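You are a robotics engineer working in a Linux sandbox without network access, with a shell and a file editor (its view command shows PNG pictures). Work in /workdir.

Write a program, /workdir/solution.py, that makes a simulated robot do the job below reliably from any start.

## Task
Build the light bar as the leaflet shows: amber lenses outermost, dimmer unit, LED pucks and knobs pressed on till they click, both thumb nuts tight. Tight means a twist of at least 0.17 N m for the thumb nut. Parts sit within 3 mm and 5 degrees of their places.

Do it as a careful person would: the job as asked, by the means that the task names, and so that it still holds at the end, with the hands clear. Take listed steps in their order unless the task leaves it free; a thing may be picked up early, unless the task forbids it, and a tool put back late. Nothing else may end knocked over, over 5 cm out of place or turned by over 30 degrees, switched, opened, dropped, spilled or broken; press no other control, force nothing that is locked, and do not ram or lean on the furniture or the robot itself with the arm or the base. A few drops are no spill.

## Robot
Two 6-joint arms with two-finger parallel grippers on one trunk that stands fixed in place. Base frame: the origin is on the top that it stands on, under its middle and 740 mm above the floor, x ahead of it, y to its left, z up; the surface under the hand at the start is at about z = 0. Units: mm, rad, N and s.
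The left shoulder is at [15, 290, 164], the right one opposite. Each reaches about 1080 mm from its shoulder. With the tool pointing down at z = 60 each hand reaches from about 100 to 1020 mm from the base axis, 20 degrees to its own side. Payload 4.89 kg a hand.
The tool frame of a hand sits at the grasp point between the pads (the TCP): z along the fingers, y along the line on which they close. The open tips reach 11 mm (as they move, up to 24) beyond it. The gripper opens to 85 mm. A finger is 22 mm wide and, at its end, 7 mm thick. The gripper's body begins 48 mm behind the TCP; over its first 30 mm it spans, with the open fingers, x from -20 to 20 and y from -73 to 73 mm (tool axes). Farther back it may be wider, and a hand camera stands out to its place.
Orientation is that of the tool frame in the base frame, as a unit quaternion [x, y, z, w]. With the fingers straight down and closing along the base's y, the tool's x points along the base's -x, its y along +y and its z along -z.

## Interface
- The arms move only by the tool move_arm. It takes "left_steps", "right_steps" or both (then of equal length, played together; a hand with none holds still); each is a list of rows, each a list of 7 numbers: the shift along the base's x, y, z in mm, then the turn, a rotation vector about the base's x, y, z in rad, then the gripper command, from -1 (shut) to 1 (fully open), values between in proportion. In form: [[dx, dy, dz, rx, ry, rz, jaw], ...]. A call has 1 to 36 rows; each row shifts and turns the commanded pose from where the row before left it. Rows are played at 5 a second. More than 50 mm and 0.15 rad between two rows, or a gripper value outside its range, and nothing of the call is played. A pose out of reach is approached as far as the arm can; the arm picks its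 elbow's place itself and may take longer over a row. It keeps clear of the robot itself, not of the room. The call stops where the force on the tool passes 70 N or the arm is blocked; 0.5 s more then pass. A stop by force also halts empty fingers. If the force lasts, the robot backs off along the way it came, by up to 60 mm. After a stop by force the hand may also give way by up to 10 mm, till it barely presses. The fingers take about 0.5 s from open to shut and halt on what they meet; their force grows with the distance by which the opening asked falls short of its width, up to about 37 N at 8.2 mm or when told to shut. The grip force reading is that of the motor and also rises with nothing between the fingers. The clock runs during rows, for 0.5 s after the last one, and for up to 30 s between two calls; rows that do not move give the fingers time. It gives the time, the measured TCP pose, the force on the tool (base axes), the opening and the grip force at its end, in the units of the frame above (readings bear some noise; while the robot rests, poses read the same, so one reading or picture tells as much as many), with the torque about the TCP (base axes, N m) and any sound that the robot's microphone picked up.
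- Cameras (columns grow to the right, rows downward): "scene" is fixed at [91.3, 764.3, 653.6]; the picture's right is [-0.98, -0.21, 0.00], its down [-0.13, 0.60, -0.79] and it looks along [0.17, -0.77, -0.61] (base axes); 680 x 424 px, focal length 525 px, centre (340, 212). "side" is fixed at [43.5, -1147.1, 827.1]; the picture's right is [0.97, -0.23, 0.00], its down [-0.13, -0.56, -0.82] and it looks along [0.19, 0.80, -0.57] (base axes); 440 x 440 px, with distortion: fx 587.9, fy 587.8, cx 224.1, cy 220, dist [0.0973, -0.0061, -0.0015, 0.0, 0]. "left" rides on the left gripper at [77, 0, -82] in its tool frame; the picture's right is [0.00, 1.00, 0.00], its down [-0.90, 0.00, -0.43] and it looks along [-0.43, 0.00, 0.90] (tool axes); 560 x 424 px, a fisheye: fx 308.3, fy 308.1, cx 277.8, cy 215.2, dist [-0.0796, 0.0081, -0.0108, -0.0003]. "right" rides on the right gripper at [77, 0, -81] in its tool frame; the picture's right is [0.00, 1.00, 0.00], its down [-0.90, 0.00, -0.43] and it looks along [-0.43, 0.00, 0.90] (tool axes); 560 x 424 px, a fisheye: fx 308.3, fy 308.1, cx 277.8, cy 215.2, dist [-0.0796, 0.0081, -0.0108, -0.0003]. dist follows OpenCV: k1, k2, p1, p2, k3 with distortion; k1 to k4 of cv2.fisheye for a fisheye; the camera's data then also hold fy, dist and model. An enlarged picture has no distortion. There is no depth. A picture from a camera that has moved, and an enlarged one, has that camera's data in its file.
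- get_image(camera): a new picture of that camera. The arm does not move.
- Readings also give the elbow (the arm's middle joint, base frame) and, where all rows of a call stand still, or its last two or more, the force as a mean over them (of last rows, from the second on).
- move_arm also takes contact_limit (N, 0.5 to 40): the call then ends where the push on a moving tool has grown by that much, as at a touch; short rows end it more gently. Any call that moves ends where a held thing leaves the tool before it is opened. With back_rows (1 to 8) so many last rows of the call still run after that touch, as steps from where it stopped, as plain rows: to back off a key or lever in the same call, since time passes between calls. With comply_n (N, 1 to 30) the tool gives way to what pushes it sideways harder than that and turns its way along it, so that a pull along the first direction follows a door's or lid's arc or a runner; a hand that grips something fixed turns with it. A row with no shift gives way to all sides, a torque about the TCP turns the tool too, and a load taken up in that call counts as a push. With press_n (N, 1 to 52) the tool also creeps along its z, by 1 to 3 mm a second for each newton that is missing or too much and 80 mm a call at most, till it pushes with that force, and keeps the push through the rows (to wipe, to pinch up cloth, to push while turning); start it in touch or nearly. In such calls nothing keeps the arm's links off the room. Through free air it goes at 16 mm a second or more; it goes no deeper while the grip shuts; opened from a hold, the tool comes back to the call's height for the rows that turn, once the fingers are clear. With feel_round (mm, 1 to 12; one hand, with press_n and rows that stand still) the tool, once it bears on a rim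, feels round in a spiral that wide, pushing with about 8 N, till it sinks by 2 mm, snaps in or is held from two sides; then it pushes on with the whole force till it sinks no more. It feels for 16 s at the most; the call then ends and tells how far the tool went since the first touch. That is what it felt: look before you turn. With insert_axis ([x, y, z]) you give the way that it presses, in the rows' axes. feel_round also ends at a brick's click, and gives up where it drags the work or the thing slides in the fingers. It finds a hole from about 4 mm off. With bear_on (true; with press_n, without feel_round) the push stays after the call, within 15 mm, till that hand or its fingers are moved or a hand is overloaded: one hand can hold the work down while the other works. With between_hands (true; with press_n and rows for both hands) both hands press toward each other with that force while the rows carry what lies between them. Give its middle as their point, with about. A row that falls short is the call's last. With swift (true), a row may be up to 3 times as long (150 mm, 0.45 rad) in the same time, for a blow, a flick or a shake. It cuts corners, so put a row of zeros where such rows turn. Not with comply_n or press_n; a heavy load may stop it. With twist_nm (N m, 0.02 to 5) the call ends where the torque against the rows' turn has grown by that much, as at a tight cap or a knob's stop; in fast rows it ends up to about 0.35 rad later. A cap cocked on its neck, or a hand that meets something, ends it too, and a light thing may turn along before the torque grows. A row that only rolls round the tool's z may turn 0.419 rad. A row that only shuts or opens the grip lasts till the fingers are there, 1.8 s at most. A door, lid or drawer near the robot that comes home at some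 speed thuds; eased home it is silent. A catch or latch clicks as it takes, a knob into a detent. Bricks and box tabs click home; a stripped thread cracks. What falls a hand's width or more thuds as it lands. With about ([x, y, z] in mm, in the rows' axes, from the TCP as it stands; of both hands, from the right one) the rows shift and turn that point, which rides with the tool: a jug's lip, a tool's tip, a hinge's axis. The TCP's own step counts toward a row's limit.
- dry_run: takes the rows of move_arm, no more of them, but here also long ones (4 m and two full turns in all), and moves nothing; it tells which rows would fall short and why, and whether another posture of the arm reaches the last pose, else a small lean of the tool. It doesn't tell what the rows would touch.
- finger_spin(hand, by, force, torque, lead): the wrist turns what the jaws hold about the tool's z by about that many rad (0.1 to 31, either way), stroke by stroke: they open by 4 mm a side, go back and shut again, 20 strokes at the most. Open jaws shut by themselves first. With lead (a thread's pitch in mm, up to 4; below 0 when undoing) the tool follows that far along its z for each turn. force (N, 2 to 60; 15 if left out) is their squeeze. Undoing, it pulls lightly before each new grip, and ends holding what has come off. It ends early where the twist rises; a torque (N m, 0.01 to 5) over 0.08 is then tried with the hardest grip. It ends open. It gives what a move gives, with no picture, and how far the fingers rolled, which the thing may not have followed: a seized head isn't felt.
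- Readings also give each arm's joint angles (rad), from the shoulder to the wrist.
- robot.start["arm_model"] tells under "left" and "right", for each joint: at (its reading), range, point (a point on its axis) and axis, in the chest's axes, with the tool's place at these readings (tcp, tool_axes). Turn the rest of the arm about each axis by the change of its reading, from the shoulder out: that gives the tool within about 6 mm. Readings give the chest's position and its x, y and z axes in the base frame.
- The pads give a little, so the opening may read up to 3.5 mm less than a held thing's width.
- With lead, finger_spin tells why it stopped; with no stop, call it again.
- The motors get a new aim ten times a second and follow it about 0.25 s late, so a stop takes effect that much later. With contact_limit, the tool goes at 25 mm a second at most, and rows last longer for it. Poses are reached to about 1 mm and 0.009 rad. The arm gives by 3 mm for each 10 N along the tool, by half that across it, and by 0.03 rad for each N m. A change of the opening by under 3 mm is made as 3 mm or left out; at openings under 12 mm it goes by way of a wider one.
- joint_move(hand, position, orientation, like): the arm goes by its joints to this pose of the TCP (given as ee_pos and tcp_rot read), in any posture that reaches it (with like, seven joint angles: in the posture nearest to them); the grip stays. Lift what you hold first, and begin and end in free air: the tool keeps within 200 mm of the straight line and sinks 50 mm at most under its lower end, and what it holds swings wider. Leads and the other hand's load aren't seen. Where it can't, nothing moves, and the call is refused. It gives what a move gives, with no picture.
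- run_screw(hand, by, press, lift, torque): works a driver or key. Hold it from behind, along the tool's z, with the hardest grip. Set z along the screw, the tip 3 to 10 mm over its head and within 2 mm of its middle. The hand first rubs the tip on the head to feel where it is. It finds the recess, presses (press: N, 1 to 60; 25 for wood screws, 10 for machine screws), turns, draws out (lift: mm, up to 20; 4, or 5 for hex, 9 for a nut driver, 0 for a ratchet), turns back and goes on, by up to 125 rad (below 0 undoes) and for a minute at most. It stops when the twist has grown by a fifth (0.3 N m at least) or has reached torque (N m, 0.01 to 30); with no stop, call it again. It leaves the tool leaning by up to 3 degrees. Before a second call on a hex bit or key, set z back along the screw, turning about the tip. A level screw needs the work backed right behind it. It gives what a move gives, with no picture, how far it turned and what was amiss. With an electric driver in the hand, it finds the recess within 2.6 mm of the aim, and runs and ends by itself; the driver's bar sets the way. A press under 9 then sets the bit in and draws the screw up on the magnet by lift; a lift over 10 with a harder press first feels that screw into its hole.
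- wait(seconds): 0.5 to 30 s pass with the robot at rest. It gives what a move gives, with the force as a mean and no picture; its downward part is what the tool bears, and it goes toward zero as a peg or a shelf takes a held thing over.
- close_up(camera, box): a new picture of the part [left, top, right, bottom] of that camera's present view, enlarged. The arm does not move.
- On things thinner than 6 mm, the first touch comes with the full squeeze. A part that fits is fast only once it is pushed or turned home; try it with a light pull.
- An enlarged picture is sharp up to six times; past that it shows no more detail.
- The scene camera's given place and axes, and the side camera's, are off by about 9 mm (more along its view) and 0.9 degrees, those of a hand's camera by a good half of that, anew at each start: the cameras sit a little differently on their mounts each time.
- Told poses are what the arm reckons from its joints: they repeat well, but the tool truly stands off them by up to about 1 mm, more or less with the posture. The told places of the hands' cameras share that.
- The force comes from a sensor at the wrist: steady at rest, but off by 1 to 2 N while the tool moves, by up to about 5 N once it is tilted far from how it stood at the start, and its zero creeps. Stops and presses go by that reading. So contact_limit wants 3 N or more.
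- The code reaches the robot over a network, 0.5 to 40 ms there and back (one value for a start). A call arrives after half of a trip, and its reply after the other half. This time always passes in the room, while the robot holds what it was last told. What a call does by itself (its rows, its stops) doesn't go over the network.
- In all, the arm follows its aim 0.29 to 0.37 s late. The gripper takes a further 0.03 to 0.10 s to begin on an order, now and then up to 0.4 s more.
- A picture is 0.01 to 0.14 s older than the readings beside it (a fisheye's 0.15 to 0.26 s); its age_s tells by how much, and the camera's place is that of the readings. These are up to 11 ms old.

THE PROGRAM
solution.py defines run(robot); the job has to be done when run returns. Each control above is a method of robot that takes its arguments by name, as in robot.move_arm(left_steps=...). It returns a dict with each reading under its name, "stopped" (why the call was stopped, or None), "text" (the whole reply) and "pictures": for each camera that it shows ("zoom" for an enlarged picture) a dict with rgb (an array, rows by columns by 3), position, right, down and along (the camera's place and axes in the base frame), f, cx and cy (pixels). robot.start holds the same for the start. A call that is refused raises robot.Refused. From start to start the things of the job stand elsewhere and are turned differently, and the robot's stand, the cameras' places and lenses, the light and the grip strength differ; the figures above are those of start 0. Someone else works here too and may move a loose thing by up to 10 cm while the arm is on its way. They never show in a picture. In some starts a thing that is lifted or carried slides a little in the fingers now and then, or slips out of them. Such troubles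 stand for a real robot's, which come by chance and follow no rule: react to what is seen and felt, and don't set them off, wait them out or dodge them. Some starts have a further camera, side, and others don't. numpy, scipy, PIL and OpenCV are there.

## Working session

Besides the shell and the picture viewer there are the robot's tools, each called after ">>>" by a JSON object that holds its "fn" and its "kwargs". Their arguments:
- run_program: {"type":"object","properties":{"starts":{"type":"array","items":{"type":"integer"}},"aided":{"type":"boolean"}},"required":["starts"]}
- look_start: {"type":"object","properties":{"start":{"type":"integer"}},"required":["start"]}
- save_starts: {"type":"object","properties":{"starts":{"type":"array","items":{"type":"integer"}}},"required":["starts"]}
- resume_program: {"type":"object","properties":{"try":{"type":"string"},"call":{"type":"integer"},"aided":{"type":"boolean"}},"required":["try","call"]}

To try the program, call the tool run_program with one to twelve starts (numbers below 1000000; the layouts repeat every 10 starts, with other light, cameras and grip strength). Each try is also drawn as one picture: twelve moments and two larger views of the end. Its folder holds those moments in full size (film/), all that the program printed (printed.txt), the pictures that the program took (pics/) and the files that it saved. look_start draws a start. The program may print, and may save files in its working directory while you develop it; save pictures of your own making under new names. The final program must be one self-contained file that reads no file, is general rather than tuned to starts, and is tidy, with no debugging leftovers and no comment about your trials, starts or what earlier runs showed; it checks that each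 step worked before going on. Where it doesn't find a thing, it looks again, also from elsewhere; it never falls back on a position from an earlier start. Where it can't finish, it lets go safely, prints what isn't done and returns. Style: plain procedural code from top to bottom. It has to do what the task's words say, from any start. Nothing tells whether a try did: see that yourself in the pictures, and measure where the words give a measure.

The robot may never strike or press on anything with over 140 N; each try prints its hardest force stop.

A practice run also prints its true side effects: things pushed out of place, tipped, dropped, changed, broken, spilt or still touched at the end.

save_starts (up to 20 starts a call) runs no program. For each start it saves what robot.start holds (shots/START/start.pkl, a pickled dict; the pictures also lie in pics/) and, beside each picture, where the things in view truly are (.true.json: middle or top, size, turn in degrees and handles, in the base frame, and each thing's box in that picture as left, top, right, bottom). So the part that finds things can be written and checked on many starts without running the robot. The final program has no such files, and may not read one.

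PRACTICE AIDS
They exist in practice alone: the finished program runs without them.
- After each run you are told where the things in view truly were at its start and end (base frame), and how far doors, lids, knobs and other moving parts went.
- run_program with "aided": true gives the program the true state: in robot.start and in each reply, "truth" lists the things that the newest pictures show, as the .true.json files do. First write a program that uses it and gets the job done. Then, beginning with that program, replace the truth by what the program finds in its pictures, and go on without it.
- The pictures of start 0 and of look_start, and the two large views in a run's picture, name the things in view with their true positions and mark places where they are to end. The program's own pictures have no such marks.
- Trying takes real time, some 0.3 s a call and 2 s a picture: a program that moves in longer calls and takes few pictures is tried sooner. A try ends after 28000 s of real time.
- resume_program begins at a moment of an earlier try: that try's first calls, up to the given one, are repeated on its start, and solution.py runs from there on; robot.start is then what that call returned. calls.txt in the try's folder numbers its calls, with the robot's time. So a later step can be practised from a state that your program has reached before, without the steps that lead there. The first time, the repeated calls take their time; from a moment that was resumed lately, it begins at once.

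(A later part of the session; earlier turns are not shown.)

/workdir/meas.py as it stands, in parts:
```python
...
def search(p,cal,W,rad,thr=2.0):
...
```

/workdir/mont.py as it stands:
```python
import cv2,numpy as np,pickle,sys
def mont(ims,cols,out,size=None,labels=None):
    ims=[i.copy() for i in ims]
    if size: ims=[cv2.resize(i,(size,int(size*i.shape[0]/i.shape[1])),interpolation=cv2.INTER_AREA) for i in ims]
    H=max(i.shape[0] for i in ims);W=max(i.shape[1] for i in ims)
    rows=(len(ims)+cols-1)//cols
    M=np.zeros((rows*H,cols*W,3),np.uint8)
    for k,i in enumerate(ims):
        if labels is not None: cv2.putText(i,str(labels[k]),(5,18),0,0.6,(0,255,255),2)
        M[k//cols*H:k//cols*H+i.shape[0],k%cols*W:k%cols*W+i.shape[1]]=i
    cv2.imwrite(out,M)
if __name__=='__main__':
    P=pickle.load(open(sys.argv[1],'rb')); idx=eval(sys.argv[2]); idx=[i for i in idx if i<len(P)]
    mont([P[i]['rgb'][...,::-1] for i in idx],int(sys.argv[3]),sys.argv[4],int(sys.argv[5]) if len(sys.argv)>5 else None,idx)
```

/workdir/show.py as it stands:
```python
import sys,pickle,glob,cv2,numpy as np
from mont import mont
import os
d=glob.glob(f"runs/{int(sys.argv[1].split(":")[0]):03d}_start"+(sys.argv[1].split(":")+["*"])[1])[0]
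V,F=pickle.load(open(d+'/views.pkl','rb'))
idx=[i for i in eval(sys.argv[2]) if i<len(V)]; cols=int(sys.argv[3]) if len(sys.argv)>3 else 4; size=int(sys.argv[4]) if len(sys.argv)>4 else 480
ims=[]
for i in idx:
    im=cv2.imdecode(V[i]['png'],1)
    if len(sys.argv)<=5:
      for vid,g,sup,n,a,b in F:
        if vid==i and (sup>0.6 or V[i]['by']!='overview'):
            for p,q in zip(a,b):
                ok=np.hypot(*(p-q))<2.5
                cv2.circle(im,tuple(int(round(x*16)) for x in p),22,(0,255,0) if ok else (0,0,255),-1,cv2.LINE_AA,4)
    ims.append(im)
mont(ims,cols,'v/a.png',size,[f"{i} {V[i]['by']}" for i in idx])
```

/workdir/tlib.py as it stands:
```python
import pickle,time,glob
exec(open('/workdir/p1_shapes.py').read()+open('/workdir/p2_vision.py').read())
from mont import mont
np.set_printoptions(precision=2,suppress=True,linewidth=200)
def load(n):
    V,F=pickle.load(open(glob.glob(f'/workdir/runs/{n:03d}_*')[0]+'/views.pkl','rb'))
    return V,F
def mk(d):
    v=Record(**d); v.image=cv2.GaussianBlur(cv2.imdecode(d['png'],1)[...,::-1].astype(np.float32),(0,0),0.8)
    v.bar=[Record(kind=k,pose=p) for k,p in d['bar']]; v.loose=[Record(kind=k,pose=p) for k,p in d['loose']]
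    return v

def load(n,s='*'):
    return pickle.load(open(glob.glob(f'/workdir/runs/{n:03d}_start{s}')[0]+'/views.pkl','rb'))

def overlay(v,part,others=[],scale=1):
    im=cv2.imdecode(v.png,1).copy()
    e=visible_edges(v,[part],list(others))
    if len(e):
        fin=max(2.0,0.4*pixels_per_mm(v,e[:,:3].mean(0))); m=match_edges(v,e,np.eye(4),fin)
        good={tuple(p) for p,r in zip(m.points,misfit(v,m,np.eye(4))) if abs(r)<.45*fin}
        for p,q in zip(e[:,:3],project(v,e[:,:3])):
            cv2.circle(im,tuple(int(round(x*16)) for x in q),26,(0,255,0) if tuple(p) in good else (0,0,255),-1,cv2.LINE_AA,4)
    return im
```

```bash
cd /workdir && for s in 39 40 43; do python3 summ.py 19 x $s | cut -c1-1300; done; for s in 31 34 35 37; do python3 summ.py 19 x $s | sed 's/bar0\.[0-9]* //g; s/ref\[[^]]*\] //g; s/peg\[[^]]*\] //g' | cut -c1-420; done
```

```text
== runs/019_start39 ['Not done: amber lens, opal lens, opal lens, spacer sleeve, spacer sleeve, cover, thumb nut, thumb nut, knob, knob', 'END calls 1388 dry 409 views 250 real 6027 bar 15']
  dimmer unit@0.0        #50 L30 DROP[318,189,134] dim[0.36 -0.5 -0.1] h=-5.7 LOWERFAIL bar0.74 insp[v17 0.42 -0.1 1.1 -2.9]BAD SURVEY L0 seen(t22) PICKFAIL L22 seen(t22) RETRY(h=-5.2) bar0.97 held[v25 0.90 x-0.3 z-0.1 r0.1] h=1.3 bar0.97 insp[v26 0.85 0.8 0.1 -0.5] ~snap
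  LED puck@-56.0         #279 L15 DROP[216,281,125] PICKFAIL bar0.83 insp[v37 0.56 -0.9 -0.1 3.2]BAD bar0.76 insp[v39 0.58 -1.0 -0.1 2.4]BAD SURVEY L15 bar0.93 held[v46 1.00 x-0.2 z0.2 r-0.0] h=1.0 bar0.91 insp[v47 0.99 -0.2 -0.1 -0.6] ~snap
  reflector cup@104.0    #425 L0 bar0.88 DROP[236,123,84] h=-5.4 LOWERFAIL bar0.86 insp[v55 0.93 -0.2 0.1 -0.3] INSEAT bar0.85 insp[v56 0.93 -0.2 0.1 -0.3]
  amber lens@-104.0      #554 R7 bar0.77 ref[0.93 0.0 0.1] held[v75 0.96 x-0.1 z0.7 r-0.2] DROP[218,-81,80] RETRY(h=-4.5) bar0.49NONE FINDBAR bar0.51NONE FINDBAR bar0.51NONE FINDBAR h=-4.5 LOWERFAIL held[v82 0.95 x1.4 z-4.2 r0.3]! SETDOWN[319, -149, 0, 90, 0] R0 GONE PICKFAIL SURVEY SEEK False SURVEY SEEK False SURVEY SEEK True amber lens[231, 80, 54, -0, 0] L0 GONE PICKFAIL SURVEY SEEK False SURVEY SEEK False SURVEY SEEK False SURVEY SEEK False SURVEY SEEK False SURVEY SEEK True amber lens[231, 76, 47, 0, 8] L22/3,0 seen(t180) PICKFAIL L-30 seen(t179) h=-6.5 LOWERFAIL held[v249 0.41 x1.1 z0.4 r0.7]! SETDOWN[253, 293, 23, -135, 90] INSTALL FALSE
== runs/019_start40 ['Not done: amber lens, opal lens, opal lens, spacer sleeve, spacer sleeve, cover, thumb nut, thumb nut, knob, knob', 'END calls 1141 dry 348 views 200 real 5394 bar 15']
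  LED puck@56.0          #160 L0 bar0.96 held[v25 1.00 x0.1 z-0.1 r0.4] DROP[232,23,55] h=2.4 bar0.92 insp[v26 1.00 -0.2 -0.1 -0.5] ~snap
  reflector cup@104.0    #262 L0 bar0.89 held[v37 0.86 x0.4 z-0.1 r-0.0] DROP[239,72,57] h=0.0 bar0.85 insp[v38 0.89 0.0 -0.0 -0.1]
  amber lens@104.0       #366 R0 DROP[292,6,123] amb[0.23 0.4 -0.3] h=-6.7 LOWERFAIL bar0.69 insp[v53 0.78 3.6 0.8 2.4]BAD bar0.69 insp[v55 0.73 -3.2 -1.0 1.2]BAD SURVEY R7 RETRY(h=-6.6) bar0.77 ref[0.91 0.0 0.0] held[v62 0.91 x-0.3 z0.3 r-0.3] h=-0.4 bar0.72 insp[v63 0.88 0.5 0.5 -0.8]
  amber lens@-104.0      #441 R0 seen(t180) PICKFAIL R-30 GONE PICKFAIL SURVEY SEEK True amber lens[284, -51, 19, 133, 167] NOPLAN PICKFAIL SURVEY SEEK True amber lens[285, -50, 0, 0, 0] R0 seen(t180) PICKFAIL R-30 GONE PICKFAIL SURVEY SEEK True amber lens[285, -50, 0, 0, 0] R0 seen(t180) PICKFAIL R-30 GONE PICKFAIL SURVEY SEEK True amber lens[233, 26, 51, -0, 8] L0 GONE PICKFAIL SURVEY SEEK True amber lens[284, -50, 19, 152, 169] NOPLAN PICKFAIL SURVEY SEEK True amber lens[218, -89, 50, 0, 8] R0 GONE PICKFAIL SURVEY SEEK True amber lens[284, -51, 0, -0, 0] R0 seen(t180) PICKFAIL R-30 GONE PICKFAIL INSTALL FALSE
== runs/019_start43 ['Not done: thumb nut, knob, knob', 'END calls 2138 dry 748 views 354 real 7862 bar 22']
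  dimmer unit@0.0        #50 L37 DROP[196,349,133] PICKFAIL bar0.72 insp[v17 0.42 0.3 -0.1 -3.9]BAD SURVEY L37 bar0.90 held[v24 0.81 x-0.0 z-0.3 r0.2] h=1.3 bar0.95 insp[v25 0.92 0.7 0.6 -1.0]BAD R0 RETRY(h=-4.8) bar1.00 held[v28 0.76 x-0.0 z-0.1 r0.8] h=1.5 bar0.95 insp[v29 0.87 -0.0 0.2 -0.5] ~snap
  LED puck@104.0         #257 L0 bar0.89 held[v32 1.00 x-0.0 z0.1 r0.1] DROP[262,33,55] h=3.1 bar0.82 insp[v33 0.96 -0.0 0.1 -0.5] ~snap
  reflector cup@56.0     #450 L0 ~thud DROP[343,176,129] ref[0.18 -0.3 -0.7] h=-5.1 LOWERFAIL bar0.73 insp[v52 0.26 0.7 0.8 -2.7]BAD bar0.76 insp[v54 0.22 -0.6 1.8 1.9]BAD bar0.65 insp[v56 0.20 -0.4 1.7 2.4]BAD SURVEY L0 RETRY(h=-6.0) bar0.88 held[v63 0.92 x-0.1 z0.5 r-0.1] h=0.5 bar0.86 insp[v64 0.89 -0.3 0.1 0.1]
  reflector cup@-56.0    #518 L0 seen(t180) PICKFAIL L-30 seen(t180) h=-5.1 LOWERFAIL held[v67 0.89 x-0.3 z0.2 r0.6] SETDOWN[351, 214, 24, 15, 90] L-30 seen(t90) h=-6.5 LOWERFAIL held[v69 0.93 x0.2 z0.6 r0.1] SETDOWN[380, 104, 0, 45, 0] L0 bar0.90 held[v72 0.93 x-0.4 z-0.2 r-0.2] h=0.2 bar0.80 insp[v73 0.81 -0.7 -0.3 -0.5]
  amber lens@104.0       #711 R7 bar0.84 ref[0.93 0.0 0.0] held[v80 0.83 x0.3 z0.6 r0.0] DROP[261,34,94] h=10.6 LOWERFAIL {#744 stopped in row 3 (right hand): the held thing left the tool; the commanded pose is now the} bar0.73 insp[v82 0.91 -0.5 -0.4 -1.1] INSEAT bar0.76 insp[v83 0.93 -0.4 -0.4 -0.9]
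  opal lens@-56.0        #838 R30 DROP[214,-411,127] PICKFAIL bar0.75 insp[v94 0.77 -3.3 1.3 1.4]BAD SURVEY R30 bar0.81 ref[0.97 -0.2 -0.1] held[v101 0.94 x-0.2 z0.8 r-0.1] h=-0.5 bar0.82 insp[v102 0.85 -0.2 -0.5 1.1]
  spacer sleeve@141.0    #987 R7 ~thud DROP[286,73,146] spa[0.20 -0.3 -0.3] h=-4.7 LOWERFAIL bar0.68 insp[v105 0.18 -3.9 -0.5 0.8]BAD bar0.74 insp[v107 0.23 -0.5 1.2 -3.4]BAD SURVEY SEEK True spacer sleeve[320, 24, 9, 166, 48] L0/0,6 seen(t46) h=-5.1 LOWERFAIL held[v129 1.00 x-2.0 z3.2 r-0.0]! SETDOWN[380, 105, 0, -177, 0] L0 RETRY(h=-6.1) bar0.70 peg[0.69 0.7 -0.1] held[v132 0.94 x-0.4 z-0.6 r0.1] h=-0.3 bar0.75 insp[v133 0.99 -0.8 -0.1 -0.6]
  cover@0.0              #1230 R0 bar0.88 held[v140 0.82 x0.0 z0.6 r0.2] h=1.5 bar0.58 insp[v141 0.86 0.3 0.1 0.6]
  thumb nut@141.0        #1253 R0 ~thud DROP[392,-167,122] thu[0.17 -0.2 0.2] h=-6.0 LOWERFAIL SURVEY R0 RETRY(h=-6.8) bar0.75 peg[0.17 -0.1 0.6] held[v149 1.00 x0.1 z0.1 r0.1] h=2.8 r18.9 r15.7 r3.5 r0.0 bar0.62 insp[v150 0.90 -1.5 0.6 2.6]
  thumb nut@-141.0       #1305 R0 bar0.75 peg[0.57 -0.9 -0.2] held[v153 0.95 x0.5 z-0.5 r-0.1] h=4.7 r19.2 r15.3 r3.8 r2.1 r0.0 bar0.24NONE insp[v154 0.24 1.9 1.1 -2.8]BAD SURVEY SEEK True thumb nut[228, -209, 69, 7, 0] R0 RETRY(h=-5.8) bar0.09NONE FINDBAR ~thud {#1413 stopped in row 12 (right hand): the held thing left the tool; the commanded pose is now th} h=-5.8 LOWERFAIL SURVEY SEEK False SURVEY SEEK False SURVEY SEEK False SURVEY SEEK False SURVEY SEEK False SURVEY SEEK False SURVEY SEEK False SURVEY SEEK False SURVEY SEEK False SURVEY SEEK False INSTALL FALSE
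== runs/019_start31 ['The light bar is built.', 'END calls 1132 dry 468 views 137 real 2006 bar 25']
  dimmer unit@0.0        #50 L0/3,0 held[v17 0.89 x0.5 z0.1 r0.2] h=1.8 insp[v18 0.94 -0.1 -0.1 -0.6] ~snap {#84 stopped in row 3 (left hand): the held thing left the tool; the commanded pose is now the }
  LED puck@-56.0         #145 L7 DROP[192,58,84] h=-5.8 LOWERFAIL insp[v30 0.99 0.1 -0.3 -0.4] INSEAT insp[v31 0.99 0.0 -0.3 -0.5] ~snap
  reflector cup@56.0     #253 L0 DROP[204,170,108] h=-6.0 LOWERFAIL insp[v43 0.96 -0.1 0.5 -0.3] INSEAT insp[v44 0.94 -0.2 0.5 -0.4]
  amber lens@-104.0      #405 R0 DROP[200,32,125] amb[0.16 0.6 0.5] h=-6.2 LOWERFAIL insp[v59 0.69 2.1 0.4 -0.4]BAD SURVEY R0 RETRY(h=-6.2) held[v66 0.94 x-0.1 z-0.7 r-0.1] h=0.4 insp[v67 0.96 0.2 0.0 -0.6]
  opal lens@56.0         #459 R0 ~thud DROP[267,-116,125] opa[0.16 0.5 -1.0] h=-5.8 LOWERFAIL insp[v70 0.73 3.3 0.8 1.4]BAD insp[v72 0.77 3.2 0.3 1.0]BAD SURVEY R0 RETRY(h=-6.0) held[v79 0.90 x-0.2 z0.3 r-0.0] h=-0.1 insp[v80 0.96 0.2 -0.1 -0.4]
  spacer sleeve@141.0    #554 R15 spa[0.30 -2.4 0.9] h=-5.7 LOWERFAIL held[v86 0.91 x0.1 z0.2 r0.1] DROP[382,-73,108] SETDOWN[382, 133, 0, 85, 0] insp[v88 0.14 -2.9 0.8 0.5]BAD insp[v90 0.31 0.3 2.3 -1.8]BAD SURVEY L0 RETRY(h=-5.0) held[v97 0.94 x-0.2 z-0.1 r0.1] h=0.0 insp[v98 0.95 0.2 -0.1 0.5]
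  thumb nut@141.0        #919 L0 ~thud DROP[264,142,123] thu[0.17 -0.5 -0.1] h=-5.5 LOWERFAIL SURVEY L0 RETRY(h=-5.5) held[v114 1.00 x0.8 z-0.6 r0.4] h=5.6 r14.6 r9.4 r8.0 r7.3 r1.9 r0.3 insp[v115 0.89 1.1 -0.2 -0.9]
  knob@15.0              #1034 R0 ~thud DROP[337,-177,122] kno[0.26 -0.5 0.2] h=-5.5 LOWERFAIL insp[v122 0.08 -1.0 -0.5 0.2]BAD insp[v124 0.05 0.1 -1.5 -0.2]BAD SURVEY R0 RETRY(h=-6.1) held[v131 0.93 x-0.2 z0.1 r0.0] h=1.3 insp[v132 0.92 -0.4 0.0 0.5] ~snap
== runs/019_start34 ['The light bar is built.', 'END calls 910 dry 270 views 128 real 1670 bar 25']
  LED puck@-104.0        #283 L0 DROP[230,-93,108] h=-5.5 LOWERFAIL insp[v34 0.99 0.2 -0.0 -0.7] INSEAT insp[v35 1.00 0.1 0.0 -0.7] ~snap
  reflector cup@104.0    #315 L0 DROP[228,115,118] h=-5.9 LOWERFAIL insp[v39 0.93 0.1 -0.2 0.0] INSEAT insp[v40 0.93 0.1 -0.2 0.1]
  amber lens@104.0       #421 R15 DROP[228,118,98] h=-6.2 LOWERFAIL insp[v56 0.94 -0.1 -0.4 -0.6] INSEAT insp[v57 0.90 -0.3 -0.4 -0.9]
  opal lens@-56.0        #543 R0 ~thud DROP[236,-22,125] opa[0.19 0.3 0.7] h=-5.9 LOWERFAIL insp[v68 0.73 -2.9 -0.1 0.7]BAD SURVEY R0 RETRY(h=-5.6) held[v75 0.86 x0.4 z0.5 r0.1] h=-0.4 insp[v76 0.98 0.3 -0.3 -0.1]
  spacer sleeve@141.0    #597 R0 held[v79 0.80 x0.8 z0.6 r0.2] DROP[227,152,126] h=53.6 LOWERFAIL insp[v81 0.96 0.0 -0.1 0.0] INSEAT insp[v82 0.95 -0.0 -0.1 -0.0]
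  thumb nut@-141.0       #714 R0 held[v97 1.00 x0.0 z0.1 r-0.0] DROP[230,-130,95] RETRY(h=-0.3) held[v99 1.00 x5.9 z-6.4 r-0.1]! h=-0.3 LOWERFAIL held[v100 0.97 x-0.2 z0.1 r0.0] SETDOWN[380, -0, 0, 104, 0] R0 RETRY(h=-6.2) held[v103 1.00 x0.1 z0.1 r-0.2] h=5.2 r19.0 r15.7 r3.5 r0.0 insp[v104 0.89 0.3 -0.2 -0.4]
  knob@15.0              #777 R0 ~thud DROP[303,-25,121] kno[0.22 0.1 -0.7] h=-5.9 LOWERFAIL insp[v107 0.08 -1.0 -0.1 0.1]BAD insp[v109 0.07 -0.4 0.2 -0.4]BAD SURVEY R0 RETRY(h=-6.3) held[v116 0.92 x0.0 z-0.7 r0.1] h=1.6 insp[v117 0.88 -0.4 0.1 0.4] ~snap
  knob@-15.0             #846 R0 held[v120 0.99 x0.2 z0.7 r0.1] RETRY(h=7.7) held[v122 0.96 x-0.0 z-0.1 r0.1] RETRY(h=7.7) held[v124 0.96 x0.1 z0.2 r0.2] RETRY(h=8.4) held[v126 0.97 x0.1 z-0.4 r0.0] h=2.1 insp[v127 0.91 -0.6 0.3 0.0] ~snap
== runs/019_start35 ['The light bar is built.', 'END calls 814 dry 257 views 110 real 1547 bar 25']
  LED puck@-56.0         #178 L7 DROP[273,-40,89] h=-5.8 LOWERFAIL insp[v30 0.98 0.2 0.0 -0.4] INSEAT insp[v31 0.99 0.2 0.0 -0.4] ~snap
  reflector cup@-56.0    #299 L0 DROP[272,-38,113] h=-5.4 LOWERFAIL insp[v47 0.94 0.0 -0.4 -0.3] INSEAT insp[v48 0.96 -0.0 -0.4 -0.3]
  amber lens@-104.0      #397 R0 DROP[274,-86,110] h=-6.3 LOWERFAIL insp[v60 0.95 0.0 -0.2 -0.7] INSEAT insp[v61 0.95 0.0 -0.2 -0.7]
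  opal lens@56.0         #421 R7 DROP[274,75,102] h=-6.2 LOWERFAIL insp[v65 0.95 0.5 0.3 -0.3] INSEAT insp[v66 0.94 0.5 0.3 -0.1]
  spacer sleeve@-141.0   #592 R7 held[v77 0.85 x-0.0 z0.3 r0.2] DROP[274,-121,120] h=45.2 LOWERFAIL insp[v79 0.99 -0.1 0.5 0.0] INSEAT insp[v80 0.97 -0.1 0.5 0.0]
  thumb nut@141.0        #656 R0 ~thud DROP[362,-275,124] thu[0.17 -0.3 0.4] h=-4.9 LOWERFAIL SURVEY R0 RETRY(h=-6.0) held[v92 1.00 x0.3 z0.2 r-0.6] h=5.9 r18.9 r15.7 r3.5 r0.0 insp[v93 0.91 -0.1 0.2 0.4]
  knob@15.0              #736 R0 held[v100 0.96 x0.3 z0.3 r0.0] RETRY(h=7.4) held[v102 0.94 x0.1 z0.0 r-0.0] h=1.5 insp[v103 0.91 -0.3 0.1 0.4] ~snap
  knob@-15.0             #777 R0 held[v106 1.00 x0.5 z0.5 r0.1] DROP[272,4,111] h=12.5 LOWERFAIL insp[v108 0.82 -0.0 -0.1 0.2] INSEAT insp[v109 0.81 -0.1 -0.1 0.1] ~snap
== runs/019_start37 ['The light bar is built.', 'END calls 1103 dry 327 views 157 real 2225 bar 25']
  LED puck@104.0         #142 L7 DROP[253,115,79] h=-5.5 LOWERFAIL insp[v22 0.99 -0.1 0.0 -0.3] INSEAT insp[v23 0.99 -0.0 0.0 -0.2] ~snap
  LED puck@-56.0         #240 L0 PICKFAIL L7 held[v31 0.98 x-0.2 z0.0 r0.2] h=1.6 insp[v32 0.99 -0.1 -0.2 -0.3] ~snap
  reflector cup@104.0    #320 L0 GONE PICKFAIL SURVEY L0 held[v44 0.94 x-0.3 z0.9 r-0.2] h=-0.1 insp[v45 0.92 -0.0 -0.1 -0.1]
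  reflector cup@-104.0   #410 L7 ~thud DROP[388,130,129] h=-5.9 LOWERFAIL bar0.51NONE insp[v56 0.51 -0.4 0.5 1.2]BAD SURVEY L0 RETRY(h=-6.2) held[v63 0.89 x-0.4 z0.1 r-0.2] h=-0.8 insp[v64 0.90 -0.4 -0.0 -0.5]
  amber lens@-104.0      #502 R0 DROP[262,-68,124] amb[0.12 0.6 -1.3] h=-5.8 LOWERFAIL insp[v71 0.69 -1.8 1.3 -0.6]BAD SURVEY R0 RETRY(h=-6.0) held[v78 0.88 x0.2 z-0.1 r0.2] h=-0.7 insp[v79 0.89 0.4 0.1 -0.8]
  opal lens@56.0         #556 R0 ~thud DROP[335,-53,124] opa[0.26 0.8 -0.4] h=-6.0 LOWERFAIL insp[v82 0.76 2.9 -0.2 0.7]BAD insp[v84 0.69 -3.2 -0.7 3.3]BAD SURVEY R7 RETRY(h=-5.9) held[v91 0.93 x-0.2 z-0.1 r-0.1] h=0.2 insp[v92 0.84 0.2 0.1 -0.3]
  spacer sleeve@-141.0   #702 R7 ~thud DROP[308,-229,144] spa[0.19 0.5 0.1] h=-6.0 LOWERFAIL insp[v103 0.17 -1.1 -0.7 -1.1]BAD SURVEY R0 RETRY(h=-6.3) held[v110 0.85 x-0.3 z0.5 r0.1] h=-1.0 insp[v111 0.96 0.3 -0.0 -0.3]
  thumb nut@141.0        #793 R0 ~thud DROP[394,-50,122] thu[0.14 0.9 -0.2] h=-5.7 LOWERFAIL SURVEY R0 RETRY(h=-6.2) held[v123 1.00 x0.0 z0.1 r-0.1] h=6.2 r18.9 r15.7 r3.5 r0.0 insp[v124 0.90 0.2 -0.1 0.3]
  thumb nut@-141.0       #846 R0 seen(t180) PICKFAIL R60 seen(t180) h=-5.1 LOWERFAIL held[v127 0.88 x0.8 z-1.1 r-0.2] SETDOWN[380, -8, 12, -89, 90] R60 seen(t90) h=-5.4 LOWERFAIL held[v129 0.92 x-0.1 z0.3 r-0.1] SETDOWN[379, 0, 0, 165, 0] R0 held[v132 1.00 x0.0 z-0.6 r-0.2] h=5.2 r19.0 r15.7 r4.5 r0.0 insp[v133 0.91 0.0 -0.2 0.6]
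  knob@15.0              #967 R0 held[v136 0.93 x-0.4 z-0.2 r0.1] RETRY(h=7.8) held[v138 0.93 x0.0 z0.2 r-0.1] h=1.7 insp[v139 0.86 -0.9 0.2 1.4] ~snap
  knob@-15.0             #1008 R0 DROP[388,-321,121] kno[0.25 -0.3 0.5] h=-6.2 LOWERFAIL insp[v142 0.10 -0.2 0.9 1.1]BAD SURVEY R0 RETRY(h=-6.2) held[v149 0.94 x-0.1 z0.0 r0.5] RETRY(h=7.4) held[v151 0.96 x0.1 z0.1 r-0.1] RETRY(h=7.2) held[v153 0.91 x-0.4 z0.3 r0.1] RETRY(h=7.9) held[v155 0.91 x0.5 z-0.2 r0.2] h=1.6 insp[v156 0.88 -0.5 0.1 0.7] ~snap
```

```bash
cd /workdir && python3 - <<'E'
from tlib import *
import re
ims=[];lab=[]
def gone(st,n=1):
    L=open(f'runs/019_start{st}/log.txt').read().split('\n')
    return [int(re.search(r'ident v(\d+)',L[i-1])[1]) for i,l in enumerate(L) if '< look_at_part None' in l][:n]
for st,ids in (('32',gone('32')),('40',gone('40')),('38',[76,77]),('38',gone('38',2)),('39',[248]),('43',[154])):
    V,F=load(19,st)
    for i in ids: ims.append(cv2.imdecode(V[i]['png'],1)); lab.append(f'{st}:{i} {V[i]["by"]}')
mont(ims,4,'v/a.png',460,lab)
E
```

```text
(no output)
```

View /workdir/v/a.png

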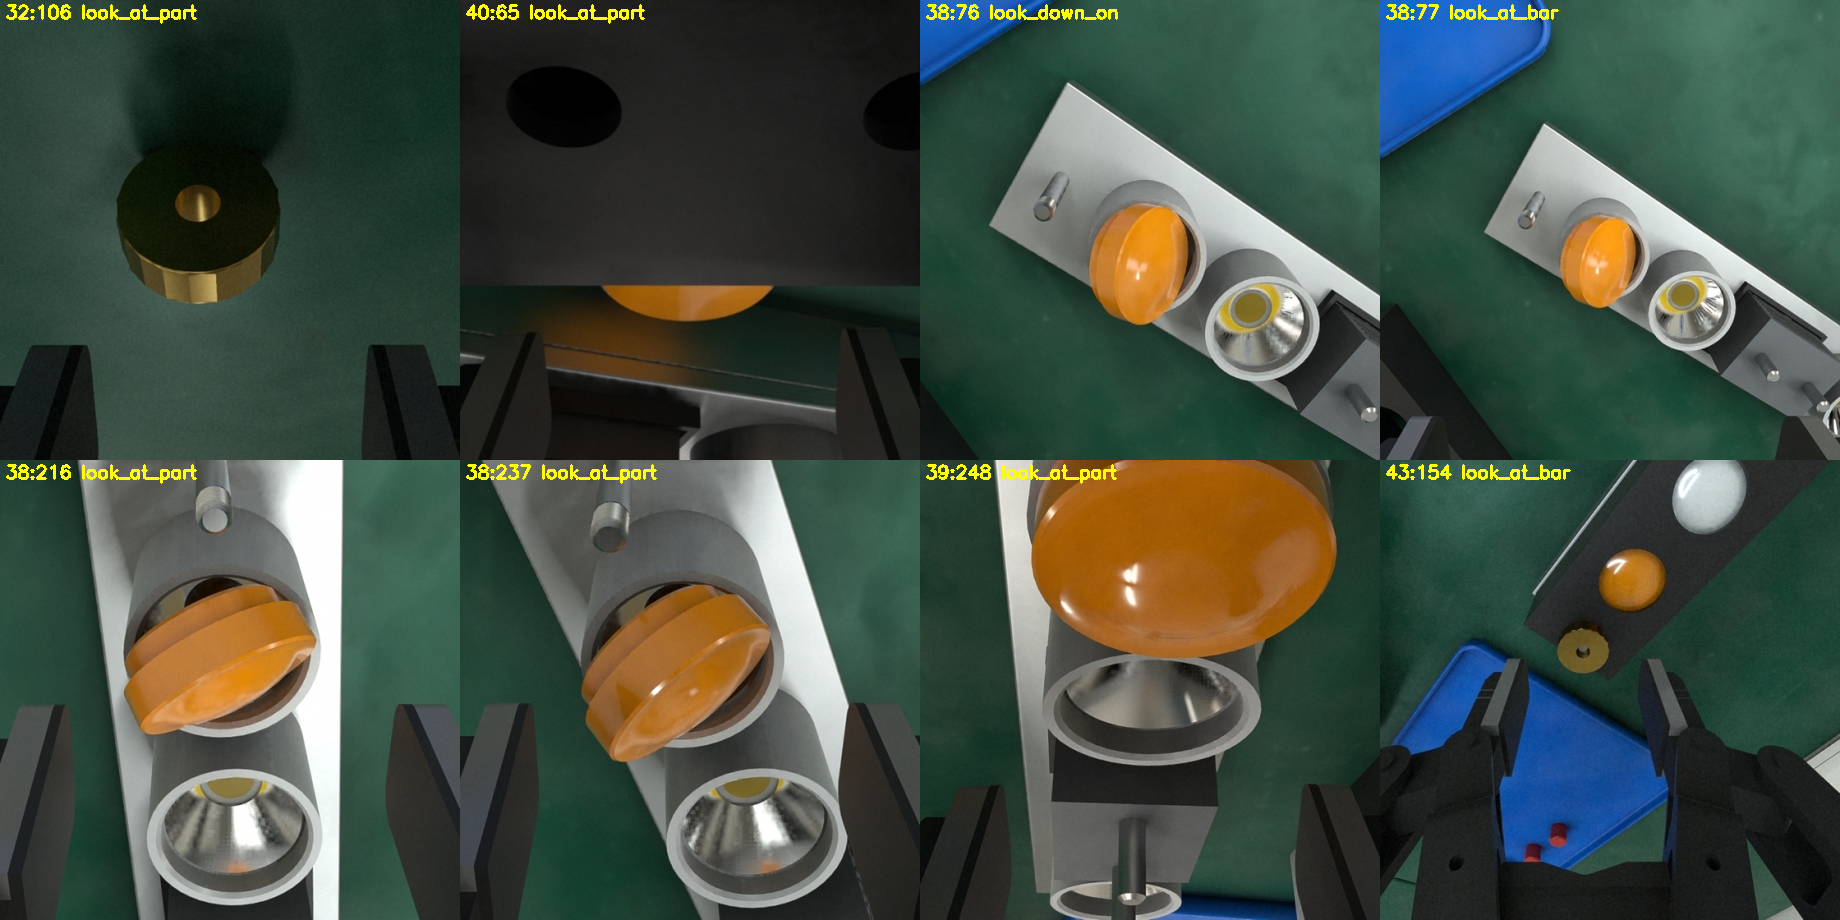

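```bash
cd /workdir && awk '/> install  thumb nut@141/{f=1} f' runs/019_start43/log.txt | grep -v "ident\|sightings\|plan_grasp" | cut -c1-420 | sed -n '22,75p'; python3 show.py 19:43 "[141,148,150,152,153,154]" 3 560
```

```text
      fit v147 thumb nut 1 sup 0.19/86 [-0.03 -0.88  0.23] [ 0.01 -0.09 -0.  ] res 1.09
    < look_at_part thumb nut[355.51, -409.36, 4.43, 90.0, 0.23] 
    err done [-0.24  0.05 -0.77] [ 0.26 -1.98 -1.19] F [1.0, 0.7, -1.4]
  < pick None HELD
  > lower_onto_seat  thumb nut@141.0 #1287 real3093
    > hover_by_seat  thumb nut@141.0 #1287 real3093
      > look_at_bar  right [264.96, 70.01, 70.78] #1289 real3096
        fit v148 heat sink 21 sup 0.75/193 [-0.59  0.29  2.97] [0.47 0.01 0.02] res 0.20
      < look_at_bar v148 [250.86, -70.7, 2.97, 84.56, 0.0]
      fit v148 peg 1 sup 0.17/42 [-0.11  0.55  0.  ] [-0.  0. -0.] res 0.96
    < hover_by_seat 1.31 
    > look_at_held  #1293 real3099
      fit v149 thumb nut 1 sup 1.00/61 [0.15 0.12 0.14] [0.32 0.07 0.  ] res 0.33
    < look_at_held True (array([ 0.03, -0.04, 26.12]), array([-0.41,  0.32]))
    err done [ 0.14 -0.33  0.71] [ 1.19  3.27 -2.87] F [0.9, 0.8, -1.2]
    #1297 t1862.1 move r 19 {'contact_limit': 10} [265.1, 69.4, 101.9] F [1.6, 0.6, -0.2] T [-0.2, 0.16, -0.02] w 22.0 stopped in row 15 (right hand): contact
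    err STOP [ 0.64 -0.73  8.81] [-0.29  1.93 -2.87] F [1.6, 0.6, -0.2]
  < lower_onto_seat True 
  > tighten  #1297 real3104
    ['stopped', 'text', 'time', 'chest position', 'chest axes', 'fingers rolled', 'strokes', 'pictures']
    #1298 t1926.2 fing r 0 {'by': 31, 'force': 20, 'torque': 0.25, 'lead': 1.0} [263.7, 69.3, 98.1] F [0.9, 0.4, -1.2] T [-0.07, 0.1, -0.03] w 33.9 fingers rolled: 18.85|strokes: 7
    #1299 t1987.6 fing r 0 {'by': 31, 'force': 20, 'torque': 0.25, 'lead': 1.0} [262.8, 69.6, 95.2] F [0.6, 1.0, -1.7] T [-0.15, 0.06, -0.04] w 33.9 fingers rolled: 15.708|strokes: 6
    #1300 t2020.4 fing r 0 {'by': 31, 'force': 20, 'torque': 0.25, 'lead': 1.0} [262.4, 69.2, 94.5] F [0.6, 1.1, -1.4] T [-0.18, 0.06, -0.03] w 33.9 fingers rolled: 3.473|strokes: 4|stopped: the twist at the wrist rose to the torque asked for
    #1301 t2032.2 fing r 0 {'by': 31, 'force': 20, 'torque': 0.25, 'lead': 1.0} [262.0, 69.4, 94.3] F [0.4, 0.8, -1.4] T [-0.14, 0.03, -0.03] w 33.9 fingers rolled: 0.0|strokes: 2|stopped: the twist at the wrist rose to the torque asked for
  < tighten True 
  > inspect  right thumb nut@141.0 0.60 #1303 real3260
    > look_at_bar  right [264.37, 70.3, 79.47] #1303 real3260
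      fit v150 heat sink 22 sup 0.62/247 [-1.12  0.73 -2.25] [ 0.75  0.14 -0.38] res 0.60
    < look_at_bar v150 [248.8, -69.87, -2.25, 84.17, 0.0]
    fit v150 thumb nut 1 sup 0.90/87 [-1.48  0.57  2.58] [-0.89 -1.46  0.  ] res 0.18
  < inspect (thumb nut[262.53, 69.62, 70.32, 84.16, 1.71],True) 
< install True 
> install  thumb nut@-141.0 #1305 real3262
  > pick  thumb nut[395.12, -218.42, 0.0, 90.0, 0.0] thumb nut@-141.0 #1305 real3262
    > look_at_part  right thumb nut[395.12, -218.42, 0.0, 90.0, 0.0] #1309 real3268
      fit v151 thumb nut 1 sup 0.93/86 [0.09 0.22 0.21] [0.17 0.2  0.  ] res 0.18
      fit v151 thumb nut 1 sup 0.09/86 [-0.15 -0.08 -0.19] [-0.04 -0.02  0.  ] res 0.75
    < look_at_part thumb nut[395.27, -217.56, 0.03, 90.0, 0.26] 
    err done [ 0.2  -0.17 -0.17] [-1.53  3.69  0.49] F [0.3, 0.9, -1.2]
  < pick None HELD
  > lower_onto_seat  thumb nut@-141.0 #1314 real3287
    > hover_by_seat  thumb nut@-141.0 #1314 real3287
      > look_at_bar  right [234.44, -210.16, 67.75] #1316 real3289
        fit v152 heat sink 22 sup 0.75/177 [ 1.9  -0.34  1.02] [-0.94 -0.21  0.39] res 0.40
      < look_at_bar v152 [249.76, -70.12, 1.02, 84.56, 0.0]
      fit v152 peg 1 sup 0.57/42 [-0.88 -0.18 -0.  ] [-0.  0.  0.] res 0.62
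    < hover_by_seat 0.52 
    > look_at_held  #1320 real3292
      fit v153 thumb nut 1 sup 0.95/64 [ 0.51 -0.48 -0.53] [ 0.74 -0.13  0.  ] res 0.38
    < look_at_held True (array([ 0.53, -0.31, 25.94]), array([-0.08,  0.74]))
    err done [-0.24  0.25 -0.26] [ 1.18 -4.24  0.85] F [0.8, 0.7, -1.7]
    #1324 t2068.7 move r 18 {'contact_limit': 10} [237.8, -210.2, 101.7] F [3.0, -0.9, -2.1] T [-0.18, 0.02, -0.02] w 22.0 stopped in row 13 (right hand): contact
    err STOP [ 1.26 -0.15 10.74] [ 1.18 -4.24  0.85] F [3.0, -0.9, -2.1]
  < lower_onto_seat True 
```

View /workdir/v/a.png

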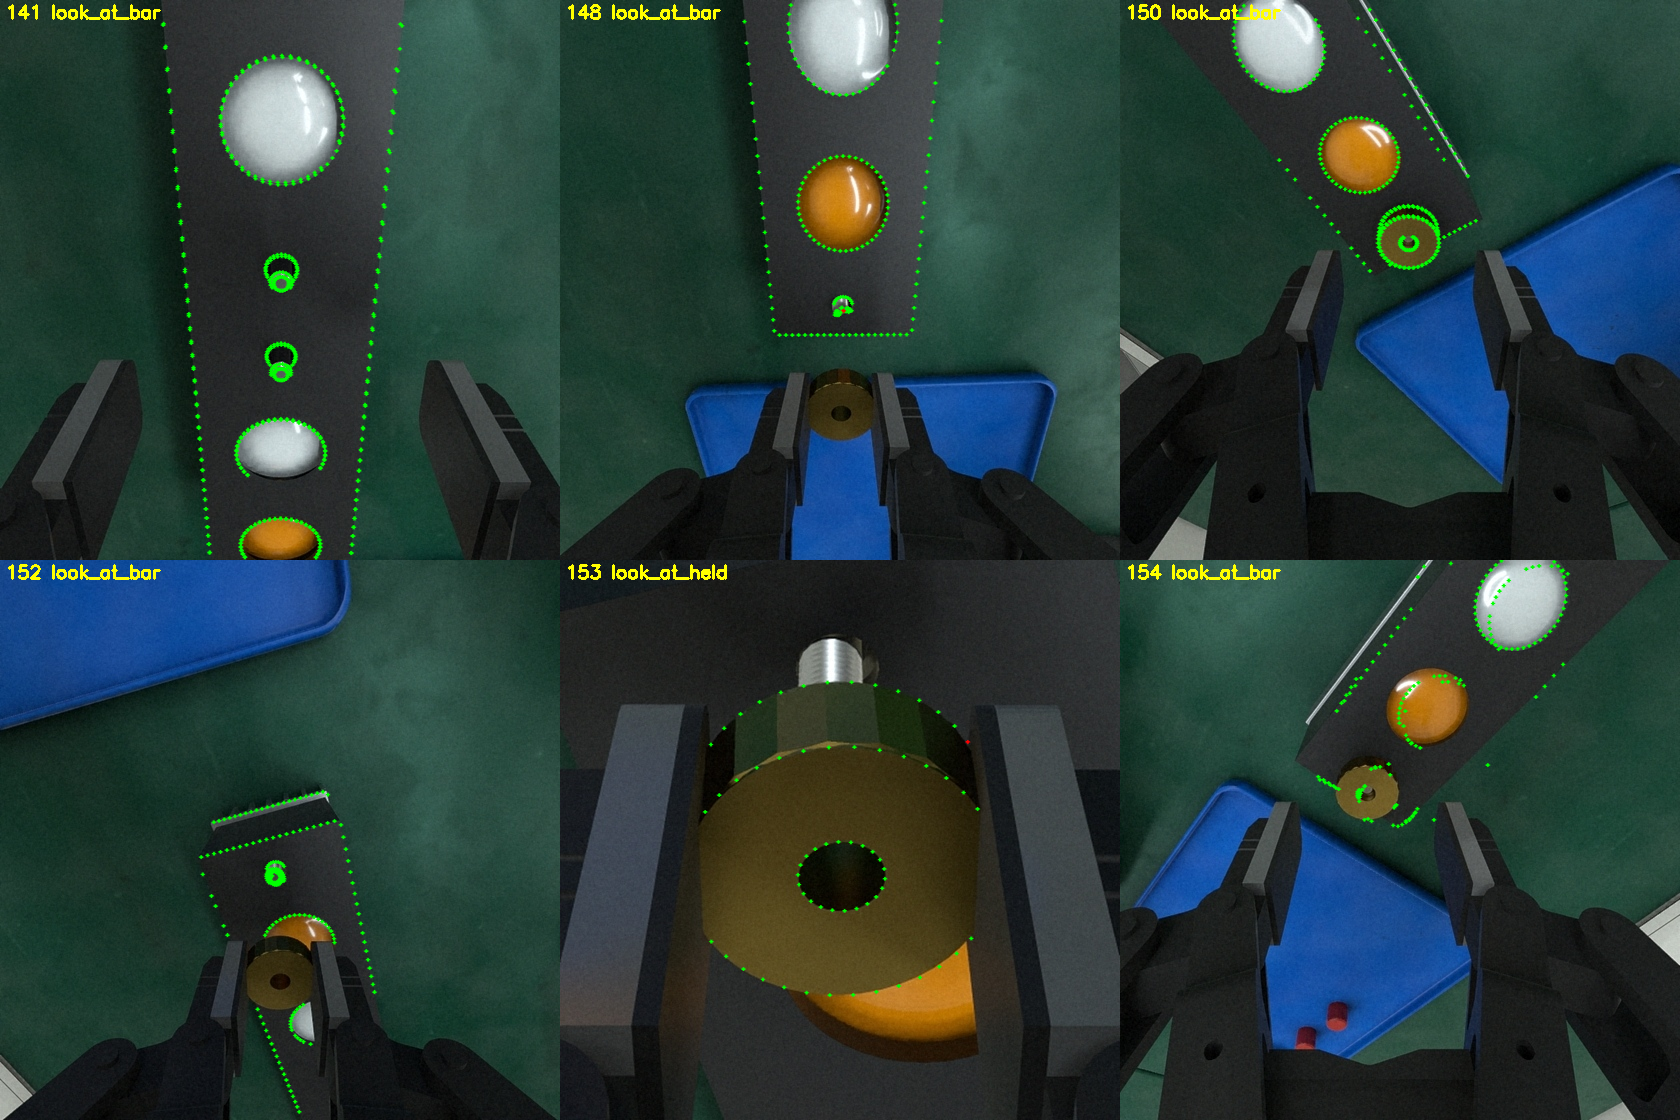

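```bash
cd /workdir && awk '/> install  thumb nut@141/{f=1} f' runs/019_start43/log.txt | grep -v "ident\|sightings\|plan_grasp" | cut -c1-300 | sed -n '76,90p'; for r in 016 019; do grep -h -B1 -A14 "< lower_onto_seat True" runs/${r}_*/log.txt | grep "fing " | awk '{print $1,$13,$14,$15,$(NF-14>0?0:0)}' >/dev/null; done; python3 - <<'E'
import glob,re,numpy as np
for d in sorted(glob.glob('runs/01[689]*')):
    L=open(d+'/log.txt').read().split('\n')
    for i,l in enumerate(L):
        if l.strip().startswith('> tighten'):
            P=[]; 
            for k in range(i-3,i+14):
                m=re.search(r'\} (\[.*?\]) F',L[k])
                if m and (k<i or 'fing' in L[k]): P.append(eval(m[1]))
                if '< tighten' in L[k]: break
            P=np.array(P); r=[float(re.search(r'rolled: ([\d.]+)',x)[1]) for x in L[i:k] if 'rolled: ' in x]
            print(d[5:],P[0],(P[1:]-P[0])[:,:2].round(1).tolist(),np.round(r,1))
E
```

```text
  > tighten  #1324 real3298
    #1325 t2133.4 fing r 0 {'by': 31, 'force': 20, 'torque': 0.25, 'lead': 1.0} [234.5, -209.7, 97.4] F [0.7, 1.1, -1.1] T [-0.19, 0.06, -0.03] w 33.9 fingers rolled: 19.199|strokes: 7
    #1326 t2203.8 fing r 0 {'by': 31, 'force': 20, 'torque': 0.25, 'lead': 1.0} [232.1, -210.6, 94.1] F [0.7, 0.6, -1.4] T [-0.11, 0.07, -0.02] w 33.9 fingers rolled: 15.341|strokes: 7
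    #1327 t2238.5 fing r 0 {'by': 31, 'force': 20, 'torque': 0.25, 'lead': 1.0} [231.6, -210.0, 94.1] F [0.5, 1.1, -1.3] T [-0.2, 0.04, -0.03] w 33.6 fingers rolled: 3.822|strokes: 4|stopped: the twist at the wrist rose to the torque asked for
    #1328 t2263.7 fing r 0 {'by': 31, 'force': 20, 'torque': 0.25, 'lead': 1.0} [228.5, -209.7, 93.6] F [0.8, 1.2, -1.2] T [-0.19, 0.09, -0.03] w 33.9 fingers rolled: 2.147|strokes: 4|stopped: the twist at the wrist rose to the torque asked for
    #1329 t2275.7 fing r 0 {'by': 31, 'force': 20, 'torque': 0.25, 'lead': 1.0} [228.1, -209.8, 93.4] F [0.7, 0.7, -1.1] T [-0.12, 0.06, -0.04] w 33.9 fingers rolled: 0.0|strokes: 2|stopped: the twist at the wrist rose to the torque asked for
  < tighten True 
  > inspect  right thumb nut@-141.0 0.60 #1331 real3552
    > look_at_bar  right [236.34, -210.5, 77.52] #1331 real3552
      fit v154 heat sink 23 sup 0.13/255 [ 1.43  0.43 -1.51] [-0.09  0.05  0.41] res 0.89
      fit v154 heat sink 23 sup 0.24/255 [ 1.95  1.06 -2.76] [-0.52  0.39  5.05] res 0.61
    < look_at_bar None [249.76, -70.12, 1.02, 84.56, 0.0]
  < inspect (None,False) 
  > survey  #1333 real3554
    > seek  thumb nut (v155,v156,v157,v158) #1347 real3568
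016_start10 [243.1 107.3  94.1] [[-0.1, 0.3], [0.0, 0.7], [-1.0, 1.0], [-0.3, -0.6], [-0.1, -0.1], [-0.2, 0.2], [-0.3, -0.2], [-0.5, 0.7]] [18.8 15.7 15.7 15.7 15.7 15.7 15.5 15.7]
016_start11 [209.2 255.1 101.1] [[-1.3, -0.2], [-1.1, -0.1], [-3.6, -0.9], [-4.1, -0.7]] [13.8 14.8 11.6  0. ]
016_start11 [187.5 -27.1 103.8] [[-0.4, 0.3], [-0.7, 0.4], [-1.1, 0.2], [-1.1, 0.2]] [18.8 15.7  3.5  0. ]
016_start12 [191.4  57.4 102.7] [[0.2, 0.3], [0.9, 0.3], [0.8, 0.6], [0.9, 0.7]] [18.8 15.7  3.5  0. ]
016_start12 [ 181.6 -223.5  101.7] [[-0.1, 0.0], [-1.8, -0.5], [-3.3, -0.5], [-5.2, -0.6], [-5.6, -0.6]] [19.5 15.7  2.9  1.4  0. ]
016_start3 [265.7  69.8 103.2] [[-0.5, -1.1], [-1.2, -1.0], [-1.5, -0.7]] [18.8 18.8  0.3]
016_start3 [ 237.2 -210.8  102. ] [[-0.5, -1.0], [-1.2, -0.7], [-4.3, -1.5], [-4.7, -1.5]] [19.4 19.   2.7  0. ]
016_start4 [226.1 150.2 100.8] [[-0.9, 1.2], [-0.9, 1.1], [-0.9, 1.2]] [18.8 18.8  0.2]
016_start4 [ 229.6 -131.9  105.3] [[-0.4, 1.6], [-1.6, 1.4], [-1.6, 1.5]] [19.  18.8  0. ]
016_start7 [252.8 153.4 103.2] [[-0.4, -0.6], [-0.9, -0.3], [-1.2, -0.4], [-1.2, -0.2]] [18.8 15.7  3.2  0. ]
016_start7 [ 259.3 -128.5  102.4] [[-0.4, -0.2], [-2.1, -0.6], [-2.4, -1.2], [-2.8, -1.2]] [19.  15.7  4.2  0. ]
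016_start9 [239.6 161.  101.9] [[-0.4, 0.0], [-0.9, -0.1], [-1.4, -0.1], [-1.4, 0.1]] [18.8 15.7  3.5  0. ]
016_start9 [ 215.  -119.4  102.2] [[-0.6, -0.3], [-1.4, -0.4], [-1.3, -0.3], [-1.1, -0.3]] [19.2 15.7  3.5  0. ]
018_start30 [243.5 107.8 101.5] [[-0.9, 0.3], [-2.2, 0.2], [-2.9, -0.4], [-3.4, -0.3]] [17.6 15.7  7.6  0. ]
018_start30 [ 206.7 -169.6  102.5] [[-2.3, -0.8], [-2.4, -1.2], [-2.1, -1.0], [-2.0, -1.2]] [19.  15.7  3.2  0. ]
018_start33 [261.9  69.4 103.3] [[-1.2, -0.7], [-3.0, -0.7], [-2.8, 0.5], [-2.6, 0.5]] [18.8 15.7  3.5  0. ]
018_start33 [ 232.5 -209.9  102.1] [[-0.9, -0.6], [-1.5, -1.0], [-1.6, -1.1], [-2.3, -1.3], [-2.7, -1.1], [-3.0, -1.1]] [9.1 7.2 7.3 7.3 6.6 0.3]
019_start31 [212.  253.6 102.9] [[-1.7, 1.0], [-1.8, 2.2], [-3.2, 1.9], [-4.0, 2.0], [-5.0, 2.4], [-5.3, 2.5]] [14.6  9.4  8.   7.3  1.9  0.3]
019_start31 [183.8 -25.7 103.3] [[-0.5, 0.2], [-2.2, 0.2], [-2.5, 0.2]] [18.8 18.8  0.2]
019_start34 [226.8 151.4 103.2] [[-0.2, -0.6], [-1.1, -0.3], [-1.4, -0.4], [-1.5, -0.3]] [18.8 15.7  3.5  0. ]
019_start34 [ 230.  -131.6  102.3] [[-1.9, 0.8], [-3.9, 0.3], [-4.0, 0.0], [-4.4, -0.1]] [19.  15.7  3.5  0. ]
019_start35 [272.7 159.7 102.8] [[-0.6, -0.9], [-1.4, -0.7], [-1.2, -0.2], [-1.1, -0.3]] [18.8 15.7  3.5  0. ]
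019_start35 [ 273.2 -121.9  102.5] [[-0.7, -0.3], [-1.7, -0.6], [-2.2, -0.9], [-2.0, -0.9]] [19.  15.7  3.5  0. ]
019_start37 [252.5 153.7 103.2] [[-0.7, 0.1], [-1.5, -0.6], [-1.3, -0.6], [-1.4, -0.6]] [18.8 15.7  3.5  0. ]
019_start37 [ 257.8 -128.9  102.5] [[0.3, 0.0], [-0.8, -0.3], [-3.9, -0.3], [-4.0, -0.4]] [19.  15.7  4.5  0. ]
019_start43 [265.1  69.4 101.9] [[-1.4, -0.1], [-2.3, 0.2], [-2.7, -0.2], [-3.1, 0.0]] [18.8 15.7  3.5  0. ]
019_start43 [ 237.8 -210.2  101.7] [[-3.3, 0.5], [-5.7, -0.4], [-6.2, 0.2], [-9.3, 0.5], [-9.7, 0.4]] [19.2 15.3  3.8  2.1  0. ]
```

```bash
cd /workdir && python3 summ.py 16 f 10 | grep nut | cut -c1-400; python3 - <<'E'
import glob,re,numpy as np,collections
S=collections.defaultdict(list); H=collections.defaultdict(list)
for d in sorted(glob.glob('runs/01[689]*')):
    L=open(d+'/log.txt').read().split('\n'); kind=None
    for i,l in enumerate(L):
        t=l.strip()
        if t.startswith('> install'): kind=t[11:].split('@')[0]
        if t.startswith('> hover_by_seat'): ph='hover'
        if t.startswith('> inspect'): ph='insp'
        m=re.match(r'< look_at_bar v\d+ (\[.*\])',t)
        if m: S[kind,ph].append(eval(m[1])[2])
        m=re.match(r'fit v\d+ peg 1 sup ([\d.]+)/\d+ \[(.*?)\]',t)
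        if m: H[kind].append([float(m[1]),*map(float,m[2].split()[:2])])
for k,x in S.items(): print(k,len(x),'%.2f +- %.2f'%(np.mean(x),np.std(x)),min(x),max(x))
for k,x in H.items(): x=np.array(x); print(k,len(x),np.percentile(x[:,0],[5,25,50,75]),np.percentile(np.hypot(x[:,1],x[:,2])[x[:,0]>.6],[50,90,100]).round(2))
E
```

```text
== runs/016_start10 ['Not done: thumb nut, thumb nut, knob, knob', 'END calls 756 dry 255 views 97 real 900 bar 21']
('dimmer unit', 'hover') 35 0.15 +- 0.28 -0.49 0.68
('dimmer unit', 'insp') 33 -0.36 +- 0.60 -1.73 0.46
('LED puck', 'hover') 264 0.19 +- 0.24 -0.61 1.02
('LED puck', 'insp') 111 0.16 +- 0.30 -0.47 0.96
('reflector cup', 'hover') 88 0.14 +- 0.32 -0.55 0.9
('reflector cup', 'insp') 96 0.11 +- 0.32 -0.75 0.97
('amber lens', 'hover') 73 0.04 +- 0.33 -0.8 0.9
('amber lens', 'insp') 57 0.24 +- 0.38 -0.82 1.21
('opal lens', 'hover') 34 0.16 +- 0.33 -0.53 0.79
('opal lens', 'insp') 41 0.14 +- 0.34 -0.47 0.71
('spacer sleeve', 'hover') 33 0.19 +- 0.47 -0.88 1.22
('spacer sleeve', 'insp') 40 0.36 +- 0.58 -0.52 1.59
('cover', 'hover') 17 0.18 +- 0.35 -0.6 0.68
('cover', 'insp') 16 0.31 +- 0.58 -0.21 1.64
('thumb nut', 'insp') 26 -0.03 +- 0.64 -2.25 1.3
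('thumb nut', 'hover') 30 0.23 +- 0.86 -0.79 2.97
('knob', 'hover') 39 -0.20 +- 0.30 -0.99 0.39
('knob', 'insp') 30 -0.23 +- 0.32 -0.84 0.5
spacer sleeve 33 [0.55 0.67 0.69 0.79] [0.18 0.43 0.65]
thumb nut 30 [0.4725 0.5775 0.63   0.69  ] [0.41 0.96 1.23]
knob 39 [0.76 0.79 0.83 0.83] [0.18 0.87 1.21]Traceback (most recent call last):
  File "/workdir/summ.py", line 46, in <module>
    tl=float(re.search(r'([-\d.]+)\]',t)[1])
             ~~~~~~~~~~~~~~~~~~~~~~~~~~~^^^
TypeError: 'NoneType' object is not subscriptable
```

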